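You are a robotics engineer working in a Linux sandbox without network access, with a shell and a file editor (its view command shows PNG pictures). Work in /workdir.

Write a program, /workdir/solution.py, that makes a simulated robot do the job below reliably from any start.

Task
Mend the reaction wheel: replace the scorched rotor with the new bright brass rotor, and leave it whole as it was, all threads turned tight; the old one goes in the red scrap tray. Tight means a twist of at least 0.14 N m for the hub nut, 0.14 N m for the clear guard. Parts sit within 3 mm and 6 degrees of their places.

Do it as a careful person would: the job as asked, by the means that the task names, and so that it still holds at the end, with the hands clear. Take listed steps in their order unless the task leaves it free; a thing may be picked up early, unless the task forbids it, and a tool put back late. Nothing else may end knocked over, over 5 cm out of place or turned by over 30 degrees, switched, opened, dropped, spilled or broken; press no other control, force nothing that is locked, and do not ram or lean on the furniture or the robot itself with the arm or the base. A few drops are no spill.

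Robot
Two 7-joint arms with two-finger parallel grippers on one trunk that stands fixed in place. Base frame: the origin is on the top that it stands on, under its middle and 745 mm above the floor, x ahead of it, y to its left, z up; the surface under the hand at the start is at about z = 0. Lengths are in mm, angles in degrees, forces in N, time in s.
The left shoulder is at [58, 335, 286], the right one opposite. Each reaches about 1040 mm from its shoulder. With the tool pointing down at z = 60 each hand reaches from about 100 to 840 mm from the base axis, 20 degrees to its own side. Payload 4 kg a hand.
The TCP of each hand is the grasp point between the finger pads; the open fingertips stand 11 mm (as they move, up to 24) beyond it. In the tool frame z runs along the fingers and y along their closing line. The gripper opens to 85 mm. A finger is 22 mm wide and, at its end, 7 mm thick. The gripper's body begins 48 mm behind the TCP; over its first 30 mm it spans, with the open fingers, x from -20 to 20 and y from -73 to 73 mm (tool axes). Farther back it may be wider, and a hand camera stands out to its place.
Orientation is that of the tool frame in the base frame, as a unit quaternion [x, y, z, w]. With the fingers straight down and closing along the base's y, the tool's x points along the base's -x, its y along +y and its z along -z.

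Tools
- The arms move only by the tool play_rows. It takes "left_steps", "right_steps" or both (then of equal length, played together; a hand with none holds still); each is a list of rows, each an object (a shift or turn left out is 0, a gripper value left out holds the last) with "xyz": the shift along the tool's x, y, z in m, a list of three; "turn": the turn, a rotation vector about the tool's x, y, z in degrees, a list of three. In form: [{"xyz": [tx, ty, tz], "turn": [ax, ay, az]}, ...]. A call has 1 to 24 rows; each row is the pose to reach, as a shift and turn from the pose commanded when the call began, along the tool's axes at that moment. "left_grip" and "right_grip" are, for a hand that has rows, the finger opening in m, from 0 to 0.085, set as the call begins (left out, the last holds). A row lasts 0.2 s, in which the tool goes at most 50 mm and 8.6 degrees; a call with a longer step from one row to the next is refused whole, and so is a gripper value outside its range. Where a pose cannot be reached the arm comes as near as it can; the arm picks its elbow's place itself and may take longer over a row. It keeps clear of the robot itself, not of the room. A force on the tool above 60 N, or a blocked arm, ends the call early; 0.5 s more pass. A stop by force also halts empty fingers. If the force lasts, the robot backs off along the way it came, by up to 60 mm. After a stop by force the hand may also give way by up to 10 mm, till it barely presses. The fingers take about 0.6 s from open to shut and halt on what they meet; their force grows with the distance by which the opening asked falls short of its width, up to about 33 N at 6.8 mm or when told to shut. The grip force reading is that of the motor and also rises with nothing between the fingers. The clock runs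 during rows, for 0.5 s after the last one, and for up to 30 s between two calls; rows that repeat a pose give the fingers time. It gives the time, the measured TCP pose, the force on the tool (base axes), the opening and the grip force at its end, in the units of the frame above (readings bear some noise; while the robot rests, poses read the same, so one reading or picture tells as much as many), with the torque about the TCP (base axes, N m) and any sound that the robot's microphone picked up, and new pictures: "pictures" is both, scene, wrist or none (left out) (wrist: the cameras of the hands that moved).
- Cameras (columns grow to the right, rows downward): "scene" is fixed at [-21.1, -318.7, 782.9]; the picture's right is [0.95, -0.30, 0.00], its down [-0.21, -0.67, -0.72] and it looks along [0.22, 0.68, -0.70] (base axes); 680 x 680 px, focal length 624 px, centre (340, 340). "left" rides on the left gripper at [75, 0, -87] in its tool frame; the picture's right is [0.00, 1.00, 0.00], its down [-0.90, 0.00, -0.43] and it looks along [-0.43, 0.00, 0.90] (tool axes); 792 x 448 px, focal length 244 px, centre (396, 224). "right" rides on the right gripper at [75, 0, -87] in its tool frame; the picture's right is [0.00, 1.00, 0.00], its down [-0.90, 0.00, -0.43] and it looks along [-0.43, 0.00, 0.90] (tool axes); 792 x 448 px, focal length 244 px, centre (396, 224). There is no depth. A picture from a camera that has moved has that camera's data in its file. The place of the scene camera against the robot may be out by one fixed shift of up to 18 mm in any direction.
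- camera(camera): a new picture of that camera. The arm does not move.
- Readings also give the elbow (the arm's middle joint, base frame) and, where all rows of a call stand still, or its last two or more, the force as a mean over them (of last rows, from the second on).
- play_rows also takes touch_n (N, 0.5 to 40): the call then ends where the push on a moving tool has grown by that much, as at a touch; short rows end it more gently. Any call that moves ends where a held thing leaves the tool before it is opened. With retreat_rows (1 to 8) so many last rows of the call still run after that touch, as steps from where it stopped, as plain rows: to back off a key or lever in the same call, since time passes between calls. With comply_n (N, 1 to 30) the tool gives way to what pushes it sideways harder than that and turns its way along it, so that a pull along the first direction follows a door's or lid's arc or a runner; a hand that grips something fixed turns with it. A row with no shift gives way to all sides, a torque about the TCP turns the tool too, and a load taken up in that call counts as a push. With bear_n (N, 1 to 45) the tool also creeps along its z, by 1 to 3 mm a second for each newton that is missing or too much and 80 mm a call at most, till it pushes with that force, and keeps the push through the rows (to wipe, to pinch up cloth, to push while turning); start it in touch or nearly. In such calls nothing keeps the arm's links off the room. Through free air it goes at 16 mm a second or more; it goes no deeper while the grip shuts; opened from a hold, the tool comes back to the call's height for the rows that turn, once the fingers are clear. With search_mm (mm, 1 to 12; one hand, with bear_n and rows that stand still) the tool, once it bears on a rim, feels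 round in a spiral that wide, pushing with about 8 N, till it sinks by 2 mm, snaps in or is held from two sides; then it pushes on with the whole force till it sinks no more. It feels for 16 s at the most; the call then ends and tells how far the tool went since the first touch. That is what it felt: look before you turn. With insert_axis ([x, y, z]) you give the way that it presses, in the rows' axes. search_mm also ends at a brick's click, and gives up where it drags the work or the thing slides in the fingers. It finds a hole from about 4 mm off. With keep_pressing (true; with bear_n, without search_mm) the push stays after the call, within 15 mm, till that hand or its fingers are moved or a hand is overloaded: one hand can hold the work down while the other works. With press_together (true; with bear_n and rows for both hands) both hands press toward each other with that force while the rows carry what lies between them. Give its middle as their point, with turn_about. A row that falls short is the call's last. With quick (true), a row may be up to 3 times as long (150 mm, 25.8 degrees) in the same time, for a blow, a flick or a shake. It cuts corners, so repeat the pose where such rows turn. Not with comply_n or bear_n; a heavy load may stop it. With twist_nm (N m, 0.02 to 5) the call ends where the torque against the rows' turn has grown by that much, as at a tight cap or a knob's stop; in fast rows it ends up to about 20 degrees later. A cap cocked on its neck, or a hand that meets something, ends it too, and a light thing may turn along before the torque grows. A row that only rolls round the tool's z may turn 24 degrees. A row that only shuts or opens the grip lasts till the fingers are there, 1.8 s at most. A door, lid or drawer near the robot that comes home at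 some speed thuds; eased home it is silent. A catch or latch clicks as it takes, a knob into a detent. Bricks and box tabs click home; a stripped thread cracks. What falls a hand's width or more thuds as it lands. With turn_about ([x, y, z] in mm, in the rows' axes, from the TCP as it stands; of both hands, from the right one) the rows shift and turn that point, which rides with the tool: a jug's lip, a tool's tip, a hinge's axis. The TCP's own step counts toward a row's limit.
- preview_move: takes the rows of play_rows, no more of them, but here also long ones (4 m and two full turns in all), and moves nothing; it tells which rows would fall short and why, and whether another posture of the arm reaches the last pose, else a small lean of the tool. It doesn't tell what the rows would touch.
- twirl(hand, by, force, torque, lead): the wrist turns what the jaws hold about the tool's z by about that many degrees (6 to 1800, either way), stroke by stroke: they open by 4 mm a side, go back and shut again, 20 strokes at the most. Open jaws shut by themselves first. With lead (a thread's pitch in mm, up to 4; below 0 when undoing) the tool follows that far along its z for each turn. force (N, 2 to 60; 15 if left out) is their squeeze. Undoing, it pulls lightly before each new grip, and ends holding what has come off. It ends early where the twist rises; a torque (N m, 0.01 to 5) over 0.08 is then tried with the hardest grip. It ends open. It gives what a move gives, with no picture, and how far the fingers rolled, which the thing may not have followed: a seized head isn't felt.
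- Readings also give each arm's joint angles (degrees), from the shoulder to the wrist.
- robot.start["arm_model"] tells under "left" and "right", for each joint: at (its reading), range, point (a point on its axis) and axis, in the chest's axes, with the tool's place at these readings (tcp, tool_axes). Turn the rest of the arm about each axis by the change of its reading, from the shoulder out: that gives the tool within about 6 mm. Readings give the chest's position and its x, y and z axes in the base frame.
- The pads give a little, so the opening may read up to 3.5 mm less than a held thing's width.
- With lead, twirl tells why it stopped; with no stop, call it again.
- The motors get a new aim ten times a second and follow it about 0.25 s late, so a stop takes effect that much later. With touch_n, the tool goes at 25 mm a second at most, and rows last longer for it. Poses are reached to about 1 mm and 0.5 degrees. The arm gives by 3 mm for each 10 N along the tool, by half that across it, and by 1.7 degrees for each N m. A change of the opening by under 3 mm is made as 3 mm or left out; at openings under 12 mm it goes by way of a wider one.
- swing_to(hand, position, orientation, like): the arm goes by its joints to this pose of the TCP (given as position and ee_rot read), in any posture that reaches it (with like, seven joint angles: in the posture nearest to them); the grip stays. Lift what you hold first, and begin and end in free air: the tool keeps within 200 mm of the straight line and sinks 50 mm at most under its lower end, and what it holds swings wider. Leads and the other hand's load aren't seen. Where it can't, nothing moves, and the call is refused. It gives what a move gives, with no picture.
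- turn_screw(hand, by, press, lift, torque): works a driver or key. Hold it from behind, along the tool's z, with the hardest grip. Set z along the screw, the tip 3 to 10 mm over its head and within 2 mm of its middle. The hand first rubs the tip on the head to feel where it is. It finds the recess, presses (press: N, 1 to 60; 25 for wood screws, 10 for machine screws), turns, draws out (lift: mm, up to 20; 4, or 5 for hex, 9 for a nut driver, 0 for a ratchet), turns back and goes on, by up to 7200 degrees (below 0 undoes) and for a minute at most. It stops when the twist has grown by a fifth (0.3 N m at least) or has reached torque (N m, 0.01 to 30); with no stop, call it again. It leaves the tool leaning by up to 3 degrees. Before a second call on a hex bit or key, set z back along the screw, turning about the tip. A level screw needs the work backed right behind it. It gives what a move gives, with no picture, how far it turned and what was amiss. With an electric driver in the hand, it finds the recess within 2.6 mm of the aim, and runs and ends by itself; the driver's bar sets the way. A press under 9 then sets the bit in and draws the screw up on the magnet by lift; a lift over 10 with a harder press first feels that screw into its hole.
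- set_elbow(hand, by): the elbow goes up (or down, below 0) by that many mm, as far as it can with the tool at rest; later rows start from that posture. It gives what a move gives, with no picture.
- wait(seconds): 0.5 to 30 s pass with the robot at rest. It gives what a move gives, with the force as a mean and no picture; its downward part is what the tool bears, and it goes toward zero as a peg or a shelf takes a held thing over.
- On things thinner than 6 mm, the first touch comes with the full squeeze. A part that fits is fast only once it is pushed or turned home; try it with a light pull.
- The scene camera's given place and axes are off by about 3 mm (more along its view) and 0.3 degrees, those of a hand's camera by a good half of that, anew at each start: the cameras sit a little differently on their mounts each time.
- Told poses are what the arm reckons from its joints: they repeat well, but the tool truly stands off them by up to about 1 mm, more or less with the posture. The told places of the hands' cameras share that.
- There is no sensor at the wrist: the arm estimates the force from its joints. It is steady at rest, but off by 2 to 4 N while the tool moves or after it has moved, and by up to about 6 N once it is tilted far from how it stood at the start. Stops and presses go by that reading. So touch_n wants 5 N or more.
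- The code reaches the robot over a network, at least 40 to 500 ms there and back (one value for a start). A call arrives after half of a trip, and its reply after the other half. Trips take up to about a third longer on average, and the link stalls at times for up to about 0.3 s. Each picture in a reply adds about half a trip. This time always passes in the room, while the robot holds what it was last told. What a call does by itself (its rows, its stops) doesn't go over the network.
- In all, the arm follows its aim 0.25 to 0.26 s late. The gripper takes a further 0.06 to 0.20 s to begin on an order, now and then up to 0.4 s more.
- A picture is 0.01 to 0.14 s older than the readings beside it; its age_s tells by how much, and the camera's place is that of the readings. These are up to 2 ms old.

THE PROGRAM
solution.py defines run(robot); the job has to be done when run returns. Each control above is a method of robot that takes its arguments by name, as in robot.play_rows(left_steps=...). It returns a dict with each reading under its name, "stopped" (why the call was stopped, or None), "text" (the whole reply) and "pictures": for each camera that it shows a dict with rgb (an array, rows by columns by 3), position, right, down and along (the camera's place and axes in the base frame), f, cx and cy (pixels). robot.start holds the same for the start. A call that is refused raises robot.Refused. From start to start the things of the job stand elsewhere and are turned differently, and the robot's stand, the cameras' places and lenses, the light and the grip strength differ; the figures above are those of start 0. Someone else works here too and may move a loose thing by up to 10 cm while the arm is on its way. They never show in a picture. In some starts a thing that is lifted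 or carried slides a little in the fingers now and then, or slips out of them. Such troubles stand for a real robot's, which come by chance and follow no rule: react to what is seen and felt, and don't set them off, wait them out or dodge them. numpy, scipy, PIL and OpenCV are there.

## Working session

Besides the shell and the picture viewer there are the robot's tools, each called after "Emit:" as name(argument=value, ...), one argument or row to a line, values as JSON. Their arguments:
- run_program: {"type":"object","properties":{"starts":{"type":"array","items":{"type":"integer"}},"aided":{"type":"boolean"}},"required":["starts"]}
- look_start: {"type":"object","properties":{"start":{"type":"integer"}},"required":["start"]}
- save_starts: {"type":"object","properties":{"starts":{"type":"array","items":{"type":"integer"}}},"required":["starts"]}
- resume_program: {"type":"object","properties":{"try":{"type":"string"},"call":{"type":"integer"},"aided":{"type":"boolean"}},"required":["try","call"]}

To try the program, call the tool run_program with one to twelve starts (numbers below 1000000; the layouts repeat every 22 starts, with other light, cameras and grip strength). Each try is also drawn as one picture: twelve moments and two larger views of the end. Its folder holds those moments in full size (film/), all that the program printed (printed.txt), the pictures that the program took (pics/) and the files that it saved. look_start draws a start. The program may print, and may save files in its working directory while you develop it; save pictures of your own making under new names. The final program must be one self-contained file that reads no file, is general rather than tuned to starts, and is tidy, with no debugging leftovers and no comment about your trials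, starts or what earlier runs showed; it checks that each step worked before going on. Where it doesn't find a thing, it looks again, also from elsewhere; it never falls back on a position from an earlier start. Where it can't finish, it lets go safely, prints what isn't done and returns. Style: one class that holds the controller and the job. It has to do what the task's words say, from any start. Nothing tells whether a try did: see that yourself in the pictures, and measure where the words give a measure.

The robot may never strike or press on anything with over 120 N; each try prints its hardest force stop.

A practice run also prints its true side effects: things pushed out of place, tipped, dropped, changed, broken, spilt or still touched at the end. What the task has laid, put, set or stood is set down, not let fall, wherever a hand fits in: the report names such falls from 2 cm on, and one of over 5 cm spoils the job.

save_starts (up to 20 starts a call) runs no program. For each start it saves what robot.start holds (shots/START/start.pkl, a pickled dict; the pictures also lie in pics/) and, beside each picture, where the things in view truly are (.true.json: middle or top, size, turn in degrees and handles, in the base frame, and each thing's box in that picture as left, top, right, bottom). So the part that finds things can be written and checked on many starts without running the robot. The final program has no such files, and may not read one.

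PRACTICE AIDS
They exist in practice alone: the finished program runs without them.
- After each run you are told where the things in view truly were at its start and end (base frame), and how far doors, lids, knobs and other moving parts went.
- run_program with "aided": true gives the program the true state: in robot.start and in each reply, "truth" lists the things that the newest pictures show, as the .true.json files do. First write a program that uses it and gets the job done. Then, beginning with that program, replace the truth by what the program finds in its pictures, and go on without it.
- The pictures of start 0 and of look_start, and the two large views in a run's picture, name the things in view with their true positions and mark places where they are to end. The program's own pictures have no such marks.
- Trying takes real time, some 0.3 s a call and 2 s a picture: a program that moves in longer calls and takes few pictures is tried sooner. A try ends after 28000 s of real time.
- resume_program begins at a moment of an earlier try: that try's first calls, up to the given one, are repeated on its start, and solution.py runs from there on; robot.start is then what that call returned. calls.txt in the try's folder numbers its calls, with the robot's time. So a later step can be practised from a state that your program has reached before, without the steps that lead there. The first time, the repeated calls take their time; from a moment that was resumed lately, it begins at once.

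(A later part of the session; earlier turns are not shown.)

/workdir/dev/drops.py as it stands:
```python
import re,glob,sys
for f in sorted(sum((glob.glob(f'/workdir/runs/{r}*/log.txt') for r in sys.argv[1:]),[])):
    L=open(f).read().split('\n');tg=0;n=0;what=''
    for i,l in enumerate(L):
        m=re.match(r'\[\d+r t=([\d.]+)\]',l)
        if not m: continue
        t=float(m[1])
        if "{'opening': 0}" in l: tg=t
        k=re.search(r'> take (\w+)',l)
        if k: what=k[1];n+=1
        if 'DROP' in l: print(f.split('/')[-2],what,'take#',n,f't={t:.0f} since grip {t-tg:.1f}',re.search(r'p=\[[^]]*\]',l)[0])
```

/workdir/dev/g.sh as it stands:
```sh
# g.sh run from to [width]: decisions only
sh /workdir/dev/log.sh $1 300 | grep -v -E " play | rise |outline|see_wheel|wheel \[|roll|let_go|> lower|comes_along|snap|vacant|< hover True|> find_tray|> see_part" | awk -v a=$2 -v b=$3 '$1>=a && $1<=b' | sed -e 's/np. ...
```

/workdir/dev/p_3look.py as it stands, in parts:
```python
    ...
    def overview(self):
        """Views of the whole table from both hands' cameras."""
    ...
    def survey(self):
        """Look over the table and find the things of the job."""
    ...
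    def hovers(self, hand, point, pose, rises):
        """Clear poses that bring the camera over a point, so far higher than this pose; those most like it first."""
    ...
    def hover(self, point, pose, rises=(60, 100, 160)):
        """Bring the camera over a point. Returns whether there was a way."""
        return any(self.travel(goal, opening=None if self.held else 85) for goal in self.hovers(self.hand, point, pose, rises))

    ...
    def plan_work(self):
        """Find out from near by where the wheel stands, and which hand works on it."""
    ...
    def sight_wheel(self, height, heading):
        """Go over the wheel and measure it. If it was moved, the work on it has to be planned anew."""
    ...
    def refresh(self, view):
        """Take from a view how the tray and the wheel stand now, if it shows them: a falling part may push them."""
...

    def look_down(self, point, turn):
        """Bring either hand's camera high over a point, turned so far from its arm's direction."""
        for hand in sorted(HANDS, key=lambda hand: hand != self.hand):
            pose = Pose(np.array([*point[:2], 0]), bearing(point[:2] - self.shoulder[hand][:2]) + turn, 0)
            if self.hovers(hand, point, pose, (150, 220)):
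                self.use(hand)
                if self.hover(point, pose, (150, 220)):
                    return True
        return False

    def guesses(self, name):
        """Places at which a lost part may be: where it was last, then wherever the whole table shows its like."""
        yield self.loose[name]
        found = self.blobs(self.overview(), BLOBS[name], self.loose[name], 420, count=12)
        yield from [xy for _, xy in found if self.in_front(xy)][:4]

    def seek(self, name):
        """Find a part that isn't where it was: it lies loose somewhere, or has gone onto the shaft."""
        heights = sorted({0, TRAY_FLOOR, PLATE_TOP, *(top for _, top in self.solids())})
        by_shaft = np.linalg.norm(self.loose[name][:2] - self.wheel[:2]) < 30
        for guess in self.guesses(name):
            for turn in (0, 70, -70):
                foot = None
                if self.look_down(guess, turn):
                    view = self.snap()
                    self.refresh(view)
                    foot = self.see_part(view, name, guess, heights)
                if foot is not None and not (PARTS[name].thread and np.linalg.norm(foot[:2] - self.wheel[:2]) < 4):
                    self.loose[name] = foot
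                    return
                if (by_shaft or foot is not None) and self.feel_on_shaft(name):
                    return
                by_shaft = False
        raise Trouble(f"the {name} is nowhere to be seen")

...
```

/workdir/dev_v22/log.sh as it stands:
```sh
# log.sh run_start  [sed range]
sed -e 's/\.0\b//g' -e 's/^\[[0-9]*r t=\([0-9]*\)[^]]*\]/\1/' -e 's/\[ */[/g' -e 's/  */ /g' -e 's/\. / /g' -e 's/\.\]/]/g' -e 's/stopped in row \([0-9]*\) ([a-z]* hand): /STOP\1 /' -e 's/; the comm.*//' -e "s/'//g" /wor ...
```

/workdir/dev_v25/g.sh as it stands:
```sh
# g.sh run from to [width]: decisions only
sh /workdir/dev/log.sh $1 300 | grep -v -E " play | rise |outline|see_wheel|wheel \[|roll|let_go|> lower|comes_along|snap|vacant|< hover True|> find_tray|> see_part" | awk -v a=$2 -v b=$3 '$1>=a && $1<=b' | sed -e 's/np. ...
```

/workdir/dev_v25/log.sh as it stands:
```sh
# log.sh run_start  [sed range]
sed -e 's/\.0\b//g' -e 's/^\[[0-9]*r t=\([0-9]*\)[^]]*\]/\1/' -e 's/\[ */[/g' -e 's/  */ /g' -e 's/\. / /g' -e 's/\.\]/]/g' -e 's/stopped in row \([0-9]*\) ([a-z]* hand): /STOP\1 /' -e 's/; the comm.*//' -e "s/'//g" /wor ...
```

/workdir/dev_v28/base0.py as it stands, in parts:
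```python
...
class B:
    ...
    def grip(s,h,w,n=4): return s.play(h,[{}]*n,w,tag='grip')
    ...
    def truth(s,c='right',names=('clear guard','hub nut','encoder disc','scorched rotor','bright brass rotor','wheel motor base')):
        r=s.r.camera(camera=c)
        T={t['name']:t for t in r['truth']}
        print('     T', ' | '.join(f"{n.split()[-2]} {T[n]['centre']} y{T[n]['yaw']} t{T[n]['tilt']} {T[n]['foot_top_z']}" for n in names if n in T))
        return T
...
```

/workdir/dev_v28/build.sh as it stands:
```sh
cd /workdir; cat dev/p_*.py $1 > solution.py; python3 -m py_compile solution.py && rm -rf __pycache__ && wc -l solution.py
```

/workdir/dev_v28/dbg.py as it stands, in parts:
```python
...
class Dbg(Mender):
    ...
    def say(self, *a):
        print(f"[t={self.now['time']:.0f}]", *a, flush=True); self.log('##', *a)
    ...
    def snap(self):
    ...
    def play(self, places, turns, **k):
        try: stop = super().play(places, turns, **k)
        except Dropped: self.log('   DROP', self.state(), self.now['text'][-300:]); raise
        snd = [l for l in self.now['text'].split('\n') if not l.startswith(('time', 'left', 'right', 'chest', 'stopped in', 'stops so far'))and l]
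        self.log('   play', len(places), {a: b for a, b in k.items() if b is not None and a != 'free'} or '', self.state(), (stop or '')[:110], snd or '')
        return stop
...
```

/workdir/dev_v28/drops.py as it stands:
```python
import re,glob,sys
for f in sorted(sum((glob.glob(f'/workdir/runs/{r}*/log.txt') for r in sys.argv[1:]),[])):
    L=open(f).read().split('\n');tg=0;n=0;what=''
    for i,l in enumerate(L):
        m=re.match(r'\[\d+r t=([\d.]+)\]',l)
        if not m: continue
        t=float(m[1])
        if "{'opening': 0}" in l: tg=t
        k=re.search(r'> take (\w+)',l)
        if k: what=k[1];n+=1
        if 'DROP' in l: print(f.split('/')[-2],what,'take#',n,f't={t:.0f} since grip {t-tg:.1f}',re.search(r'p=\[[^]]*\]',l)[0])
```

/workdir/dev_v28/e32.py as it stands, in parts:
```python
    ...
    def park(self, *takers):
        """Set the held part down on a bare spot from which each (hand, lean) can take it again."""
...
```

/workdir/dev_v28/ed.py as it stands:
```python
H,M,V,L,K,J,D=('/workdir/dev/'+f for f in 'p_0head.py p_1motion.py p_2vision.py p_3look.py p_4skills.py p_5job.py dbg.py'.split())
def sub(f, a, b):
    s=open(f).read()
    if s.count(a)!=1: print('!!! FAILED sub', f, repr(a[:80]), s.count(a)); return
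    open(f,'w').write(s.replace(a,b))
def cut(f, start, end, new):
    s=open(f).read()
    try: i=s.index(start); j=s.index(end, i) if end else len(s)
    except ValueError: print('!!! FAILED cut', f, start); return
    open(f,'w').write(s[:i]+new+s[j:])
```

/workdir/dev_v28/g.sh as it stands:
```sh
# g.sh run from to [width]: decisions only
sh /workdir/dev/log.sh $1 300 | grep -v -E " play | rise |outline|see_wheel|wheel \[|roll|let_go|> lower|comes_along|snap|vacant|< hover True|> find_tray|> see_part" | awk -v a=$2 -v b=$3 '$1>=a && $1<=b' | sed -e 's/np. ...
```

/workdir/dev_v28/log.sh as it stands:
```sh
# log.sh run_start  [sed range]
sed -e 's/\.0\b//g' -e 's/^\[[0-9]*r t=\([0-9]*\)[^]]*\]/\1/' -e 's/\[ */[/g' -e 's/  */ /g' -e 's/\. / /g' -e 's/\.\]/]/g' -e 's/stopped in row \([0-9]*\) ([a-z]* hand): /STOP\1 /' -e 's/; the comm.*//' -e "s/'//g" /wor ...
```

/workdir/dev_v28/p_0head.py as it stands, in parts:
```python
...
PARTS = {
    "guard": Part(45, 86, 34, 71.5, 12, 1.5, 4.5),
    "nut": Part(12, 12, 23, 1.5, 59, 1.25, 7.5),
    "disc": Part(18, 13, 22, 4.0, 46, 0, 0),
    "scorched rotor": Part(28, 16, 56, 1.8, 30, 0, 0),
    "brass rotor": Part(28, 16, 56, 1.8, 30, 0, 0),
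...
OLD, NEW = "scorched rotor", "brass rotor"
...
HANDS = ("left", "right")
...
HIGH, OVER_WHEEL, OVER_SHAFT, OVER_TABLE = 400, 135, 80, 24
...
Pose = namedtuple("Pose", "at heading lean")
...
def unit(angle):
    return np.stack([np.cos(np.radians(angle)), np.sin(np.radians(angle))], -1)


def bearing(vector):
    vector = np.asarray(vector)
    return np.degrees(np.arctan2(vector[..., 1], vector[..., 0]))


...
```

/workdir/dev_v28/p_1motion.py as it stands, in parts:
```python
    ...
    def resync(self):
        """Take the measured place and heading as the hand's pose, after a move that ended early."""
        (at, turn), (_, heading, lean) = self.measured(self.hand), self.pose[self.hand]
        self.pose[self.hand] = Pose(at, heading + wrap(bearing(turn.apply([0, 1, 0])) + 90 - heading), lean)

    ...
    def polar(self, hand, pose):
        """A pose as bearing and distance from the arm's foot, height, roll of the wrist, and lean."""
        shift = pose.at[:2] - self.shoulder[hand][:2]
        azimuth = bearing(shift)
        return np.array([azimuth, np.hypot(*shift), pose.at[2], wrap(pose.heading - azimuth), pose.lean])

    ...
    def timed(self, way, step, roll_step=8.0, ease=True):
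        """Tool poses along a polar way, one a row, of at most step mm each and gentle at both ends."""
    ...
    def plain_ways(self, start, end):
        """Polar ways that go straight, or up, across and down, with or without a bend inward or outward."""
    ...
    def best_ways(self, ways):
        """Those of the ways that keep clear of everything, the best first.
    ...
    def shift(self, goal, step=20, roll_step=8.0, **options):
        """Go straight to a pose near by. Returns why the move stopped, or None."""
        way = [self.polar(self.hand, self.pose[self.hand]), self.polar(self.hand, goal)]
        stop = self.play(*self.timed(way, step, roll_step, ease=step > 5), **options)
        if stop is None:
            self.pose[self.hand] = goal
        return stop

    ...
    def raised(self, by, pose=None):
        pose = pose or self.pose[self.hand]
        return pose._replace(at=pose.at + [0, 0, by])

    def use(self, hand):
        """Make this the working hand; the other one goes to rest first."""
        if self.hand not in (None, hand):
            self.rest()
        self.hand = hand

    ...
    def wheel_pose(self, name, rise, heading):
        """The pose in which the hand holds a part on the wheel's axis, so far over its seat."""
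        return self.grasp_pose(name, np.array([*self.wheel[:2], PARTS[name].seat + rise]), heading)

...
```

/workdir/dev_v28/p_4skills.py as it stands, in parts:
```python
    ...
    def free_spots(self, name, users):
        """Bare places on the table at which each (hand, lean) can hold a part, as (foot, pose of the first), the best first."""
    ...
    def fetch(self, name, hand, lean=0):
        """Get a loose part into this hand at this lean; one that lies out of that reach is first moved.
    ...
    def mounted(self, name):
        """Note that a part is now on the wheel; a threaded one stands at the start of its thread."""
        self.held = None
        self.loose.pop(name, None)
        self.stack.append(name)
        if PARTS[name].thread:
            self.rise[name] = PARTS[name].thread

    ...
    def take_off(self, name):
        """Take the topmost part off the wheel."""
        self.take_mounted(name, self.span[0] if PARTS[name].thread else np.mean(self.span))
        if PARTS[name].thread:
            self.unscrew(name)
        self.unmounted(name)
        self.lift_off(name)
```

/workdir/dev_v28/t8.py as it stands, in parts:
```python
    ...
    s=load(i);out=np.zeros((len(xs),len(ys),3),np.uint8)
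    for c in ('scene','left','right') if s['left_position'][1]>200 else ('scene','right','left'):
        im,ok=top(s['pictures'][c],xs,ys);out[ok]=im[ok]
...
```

```bash
cd /workdir/dev; sh g.sh 028_start134 300 800 120 90
```

```text
305 elbow [66 48 -41] [80 42 -17] l p=[52.3 -179 88.1] h=-141 F=[-0.1 0.8 -0.7] Tz=-0.02 w=36.8 el=[114 55 600] 
314 elbow [65 49 -45] [80 42 -17] l p=[52.1 -179.2 88.4] h=-141 F=[-0.3 2 -1.3] Tz=0.06 w=36.8 el=[113 54 598] 
324 elbow [65 49 -44] [81 41 -14] l p=[52.3 -179.5 88.7] h=-141 F=[1.2 -0.2 -0.1] Tz=-0.02 w=36.8 el=[106 54 600] 
334 elbow [66 48 -41] [82 41 -13] l p=[52.3 -179.3 89.1] h=-141 F=[0.7 2.2 0.4] Tz=-0.05 w=36.8 el=[103 56 602] 
345 elbow [67 47 -41] [80 41 -16] l p=[52.4 -179.2 89.4] h=-141 F=[-0.9 -0.1 2 ] Tz=-0.07 w=36.8 el=[110 54 601] 
354 elbow [66 49 -43] [82 41 -13] l p=[52.3 -178.9 89.4] h=-141 F=[1.6 0.9 -1.6] Tz=0.16 w=36.8 el=[101 56 602] 
366 elbow [67 47 -40] [81 41 -15] l p=[52.5 -179 89.8] h=-141 F=[-1.7 -1.2 1.1] Tz=-0.18 w=36.8 el=[109 55 601] 
376 elbow [66 48 -43] [80 41 -16] l p=[52.6 -179.5 90.3] h=-141 F=[-0.3 1.3 -0.9] Tz=-0.11 w=36.8 el=[109 55 600] 
386 elbow [66 48 -43] [83 41 -12] l p=[52.6 -179.2 90.4] h=-141 F=[1 1.3 0.6] Tz=0.01 w=36.4 el=[96 56 603] 
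397 elbow [68 47 -38] [79 42 -18] l p=[52.4 -179.3 90.6] h=-141 F=[0.5 2.9 -0.4] Tz=-0.07 w=37.6 el=[116 55 600] 
406 elbow [65 49 -45] [79 42 -17] l p=[52.4 -179.1 90.9] h=-141 F=[-0.9 1.6 0.4] Tz=-0.06 w=37.6 el=[115 56 600] 
415 elbow [65 49 -44] [79 42 -18] l p=[52.4 -178.9 91.4] h=-141 F=[1 0.5 -0.8] Tz=-0.12 w=37.6 el=[117 55 599] 
426 elbow [65 49 -44] [80 41 -17] l p=[52.2 -179.2 91.8] h=-141 F=[1 0.9 -1.9] Tz=-0.14 w=37.6 el=[114 55 601] 
435 elbow [65 49 -45] [80 41 -17] l p=[52.4 -179.2 92.2] h=-141 F=[0.9 2 -0.7] Tz=-0.01 w=37.6 el=[113 56 600] 
446 > park
446 > hover [133.2 -60.7 0 ] ([133.2 -60.9 25.4],-79,0) (24, 50, 90)
450 > set_down [133.2 -60.7 0 ] -79.39 0
456 < lower 6.63
459 < set_down True
459 > take_off disc
466 elbow [59 50 -58] [81 37 -14] l p=[52.8 -179.2 135.3] h=174 F=[-0.9 0.8 -1.2] Tz=-0.11 w=85.2 el=[102 77 619] 
466 > take disc [52.3 -179.1 46 ] -186.22
476 > park
476 > hover [245.2 -156.7 0 ] ([245.3 -156.9 27.9],-69,0) (24, 50, 90)
482 > set_down [245.2 -156.7 0 ] -69.17 0
490 < lower 6.01
493 < set_down True
493 > take_off scorched rotor
498 > take scorched rotor [52.3 -179.1 30 ] -186.22
510 > scrap
510 > park (right, -10)
510 > hover [213.2 -76.7 0 ] ([213.3 -76.9 21.6],-69,0) (24, 50, 90)
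517 > set_down [213.2 -76.7 0 ] -69.36 0
526 < lower 7
529 < set_down True
529 > fetch scorched rotor right -10
533 > square_up
536 elbow [73 -22 27] [24 -17 0] l p=[229.5 250.4 399 ] h=-0 F=[-1.5 1 -1.2] Tz=0.04 w=70.3 el=[-51 386 687] 
536 > sight_part scorched rotor ([214.5 -74.3 23.2],59,-10)
536 > hover [213.2 -76.4 0 ] ([214.5 -74.3 23.2],59,-10)
541 < see_part [213.9 -78 0 ]
541 < sight_part .
541 > take scorched rotor [213.9 -78 0 ] 58.86 -10
544 elbow [30 37 -39] [47 31 -14] r p=[215.9 -76 60.1] h=59 F=[1.3 -2.5 0.4] Tz=0.06 w=70.3 el=[212 -171 644] 
552 < fetch True
552 > sight_tray ([212 -478.8 27.2],-44,-10)
552 > hover [210.1 -477 66.7] ([212 -478.8 27.2],-44,-10) (40, 70)
558 < find_tray ((0.18), array([209.2, -480.9, 67.2]))
558 < sight_tray .
558 > set_down [209.2 -480.9 4 ] -44.4 -10 36 8
563 < lower 6.29
566 < set_down True
566 > sight_tray ([212 -478.8 27.2],-44,-10)
566 > hover [209.2 -480.9 67.2] ([212 -478.8 27.2],-44,-10) (100, 150, 220)
568 < find_tray ((0.16), array([204.7, -477 , 67.7]))
568 < sight_tray .
568 > sight_part scorched rotor ([212 -478.8 27.2],-44,-10)
568 > hover [208.9 -480.5 4 ] ([212 -478.8 27.2],-44,-10)
570 < see_part [208.6 -480.2 4 ]
570 < sight_part .
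570 > fetch brass rotor left
573 > square_up
576 elbow [-54 -1 34] [-76 0 13] r p=[59.2 -640.3 399.8] h=-90 F=[0.1 -0.5 -0.8] Tz=-0.03 w=85.2 el=[53 -326 707] 
576 > sight_part brass rotor ([168 -224 21.6],-39,0)
576 > hover [168 -224 0] ([168 -224 21.6],-39,0)
580 < see_part [168.8 -223.7 0 ]
580 < sight_part .
580 > take brass rotor [168.8 -223.7 0 ] -38.97 0
588 < fetch True
588 > slide_on brass rotor
592 DROP l p=[133.7 -128.8 55.4] h=-82 F=[1.1 1.1 -0.1] Tz=-0.02 w=0 el=[196 78 593] ight_elbow: [53, -326, 707]
592 > recover .
593 > seek brass rotor
593 > hover [133.7 -128.8 0 ] ([133.7 -128.8 0 ],-81,0) (150, 220)
595 < find_tray ((0), array([136.3, -545.4, -11.2]))
595 < see_part [141.8 -132.5 0 ]
595 > fetch brass rotor left
595 > sight_part brass rotor ([141.8 -132.5 21.6],0,0)
595 > hover [141.8 -132.5 0 ] ([141.8 -132.5 21.6],0,0)
599 < see_part [142.1 -132.8 0 ]
599 < sight_part .
599 > take brass rotor [142.1 -132.8 0 ] 0.03 0
609 < fetch True
609 > slide_on brass rotor
618 elbow [60 52 -56] [79 41 -19] l p=[51.3 -178.9 101.8] h=-178 F=[0.9 0.9 -2.5] Tz=-0.07 w=54.8 el=[118 62 605] 
624 < lower 7.5
627 > fetch disc left
627 > sight_part disc ([245.8 -156.7 27.9],-69,0)
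627 > hover [245.8 -156.7 0 ] ([245.8 -156.7 27.9],-69,0)
632 < see_part [245.6 -156.7 0 ]
```

```bash
cd /workdir/dev; for s in 143 138 145 142; do echo == $s; grep -A14 DROP ../runs/028_start$s/log.txt | grep -E "DROP|snap|< see_part|take " | sed -e 's/disc \[[^|]*|//' | cut -c1-210 | head -4; done; python3 drops.py 028
```

```text
== 143
[758r t=470.6]    DROP r p=[238.2 211.   93.1] h=92 F=[-0.5  2.9  1.6] Tz=-0.03 w=0.0 el=[232 -59 559] ght_elbow: [232.1, -59.9, 559.0]
[764r t=473.5] snap 21 wheel [262.0, 218.0, 34.0] y-177.0 | brass rotor [191.0, 193.0, 16.0] y34.0 |  nut [376.0, 222.0, 6.0] y112.0 | guard [216.0, -97.0, 43.0] y99.0 | scorched rotor [352.0, 414.0, 12.0] y-15
== 138
[924r t=578.1]    DROP r p=[236.  153.3  51.4] h=16 F=[ 1.4 -1.8 -0.4] Tz=0.09 w=0.0 el=[ 88 -24 572] right_elbow: [88.0, -24.0, 572.9]
[928r t=582.2] snap 27 wheel [182.0, 225.0, 34.0] y-169.0 | brass rotor [182.0, 225.0, 38.0] y-75.0 |  nut [249.0, 132.0, 6.0] y-79.0 | guard [167.0, 35.0, 43.0] y-174.0 | scorched rotor [303.0, 401.0, 12.0] y-
== 145
[1110r t=685.6]    DROP l p=[183.7  -8.8 118.7] h=-70 F=[-0.1 -0.8 -1.7] Tz=-0.12 w=0.0 el=[ 94 167 672] ight_elbow: [52.9, -326.9, 707.1]
[1115r t=688.4] snap 25 wheel [5.0, -142.0, 34.0] y87.0 | brass rotor [4.0, -142.0, 38.0] y-131.0 |  nut [5.0, -142.0, 65.0] y-146.0 | guard [205.0, 0.0, 43.0] y43.0 | scorched rotor [230.0, -353.0, 12.0] y164.
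== 142
[779r t=471.0]    DROP l p=[ 240.3 -323.    44.9] h=-75 F=[ 1.5  0.3 -0.2] Tz=-0.04 w=0.0 el=[230 -21 442] right_elbow: [50.9, -326.0, 707.1]
[785r t=474.3] snap 21 wheel [-2.0, -583.0, 34.0] y104.0 | brass rotor [240.0, -321.0, 8.0] y148.0 |  nut [-96.0, -707.0, 6.0] y150.0 | guard [96.0, -738.0, 43.0] y53.0 | scorched rotor [161.0, -552.0, 12.0] y1
028_start134 brass take# 6 t=593 since grip 5.7 p=[ 133.7 -128.8   55.4]
028_start138 nut take# 9 t=578 since grip 5.0 p=[236.  153.3  51.4]
028_start142 brass take# 6 t=471 since grip 2.3 p=[ 240.3 -323.    44.9]
028_start143 brass take# 6 t=471 since grip 4.7 p=[238.2 211.   93.1]
028_start145 guard take# 8 t=686 since grip 2.0 p=[183.7  -8.8 118.7]
```

```bash
cd /workdir/dev
python3 - <<'E'
from ed import *
cut(L,"    def look_down(","    def guesses(",'''    def look_down(self, point, turn):
        """A view of a point from high above, with either hand turned so far from its arm's direction, or None.

        A turned hand looks a little from the side.
        """
        for hand in sorted(HANDS, key=lambda hand: hand != self.hand):
            pose = Pose(np.array([*point[:2], 0]), bearing(point[:2] - self.shoulder[hand][:2]) + turn, 0)
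            under = point[:2] + abs(turn) * unit(pose.heading)
            if self.hovers(hand, under, pose, (150, 220)):
                self.use(hand)
                if self.hover(under, pose, (150, 220)):
                    return self.snap()
        return None

''')
sub(L,"""                foot = None
                if self.look_down(guess, turn):
                    view = self.snap()
                    self.refresh(view)
""","""                foot, view = None, self.look_down(guess, turn)
                if view:
                    self.refresh(view)
""")
E
cat > probe8.py <<'E'

class P8(Dbg):
    def trial(self, name, rng, want):
        spots = self.free_spots(name, [(self.hand, 0)])
        foot, pose = spots[rng.integers(min(len(spots), 4))]
        ends = self.polar(self.hand, self.pose[self.hand]), self.polar(self.hand, self.raised(OVER_TABLE, pose))
        way = self.best_ways(self.plain_ways(*ends))[0]
        places, turns = self.timed(way, 24)
        out = np.linalg.norm(places[:, :2] - self.wheel[:2], axis=1)
        if want:
            k = max(1, int(np.argmax(out > want)))
            self.play(places[:k], turns[:k]); self.held = None
            self.play(places[k:k + 4], turns[k:k + 4], opening=85); self.resync()
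        else:
            k = 0; self.held = None; self.grip(PARTS[name].width + 5)
        guess = self.loose[name] = np.r_[self.pose[self.hand].at[:2], 0]
        self.shift(self.raised(max(160 - self.pose[self.hand].at[2], 10)), 30)
        self.T.pop(name, None); n0 = Dbg.n
        self.look_down(guess, 0)
        t = self.T.get(name)
        if t is None or t['tilt'] > 3:
            self.look_down(guess, 70); self.look_down(guess, -70); n1 = Dbg.n
            if t is None or np.linalg.norm(t['centre'][:2] - guess[:2]) > 50 or rng.random() < .3: self.overview()
            t = self.T.get(name)
        else: n1 = Dbg.n
        n2 = Dbg.n
        if t is None or t['centre'][2] < -50:
            self.say('RESULT', name, 'unseen'); self.loose.pop(name); return False
        c = np.array(t['centre'])
        self.loose[name] = np.r_[c[:2], max(t['foot_top_z'][0], 0)]
        if t['tilt'] > 3:
            for turn in (0, 70, -70): self.look_down(c, turn)
        self.say('RESULT', name, f'from r={out[k]:.0f} z={places[k,2]:.0f} to r={np.linalg.norm(c[:2]-self.wheel[:2]):.0f} tilt={t["tilt"]} z={t["foot_top_z"]} guess {guess[0]:.0f},{guess[1]:.0f} first {n0+1}..{n1} over {n1+1}..{n2} snaps {n2+1}..{Dbg.n}')
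        return t['tilt'] < 3
def run(robot):
    d = P8(robot); rng = np.random.default_rng(int(abs(robot.start['left_position'][0]) * 10))
    d.survey(); d.plan_work(); pickle.dump((d.table, d.leaflet), open('table.pkl', 'wb'))
    for name in ('guard', 'nut', 'disc', OLD, NEW):
        try:
            for k in range(4):
                if name in d.stack: d.take_off(name)
                else:
                    if not d.fetch(name, d.main): continue
                    d.sight_wheel(d.wheel_pose(name, OVER_SHAFT - PARTS[name].seat, 0).at[2], np.mean(d.span))
                ok = d.trial(name, rng, rng.uniform(25, 65) if name == 'guard' else (rng.uniform(8, 60) if k else 0))
                if name in d.loose and np.linalg.norm(d.loose[name][:2] - d.wheel[:2]) < 5 and ok and d.loose[name][2] < PARTS[name].seat + 10: d.use(d.main); d.mounted(name)
                elif not ok: break
            if name in d.stack: d.take_off(name); d.park()
            elif name in d.loose and ok and np.linalg.norm(d.loose[name][:2] - d.wheel[:2]) < 120: d.fetch(name, d.main); d.park()
            if name in d.loose and np.linalg.norm(d.loose[name][:2] - d.wheel[:2]) < 35: break
        except Exception as e:
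            d.say('EXC', name, traceback.format_exc()[-200:].replace('\n', ' '))
            try:
                if d.held: d.park()
                d.shift(d.raised(60))
            except Exception: break
            if name in d.stack: break
E
cat dbg.py probe8.py > tmp_probe.py; sh build.sh dev/tmp_probe.py
```

```text
1596 solution.py
```

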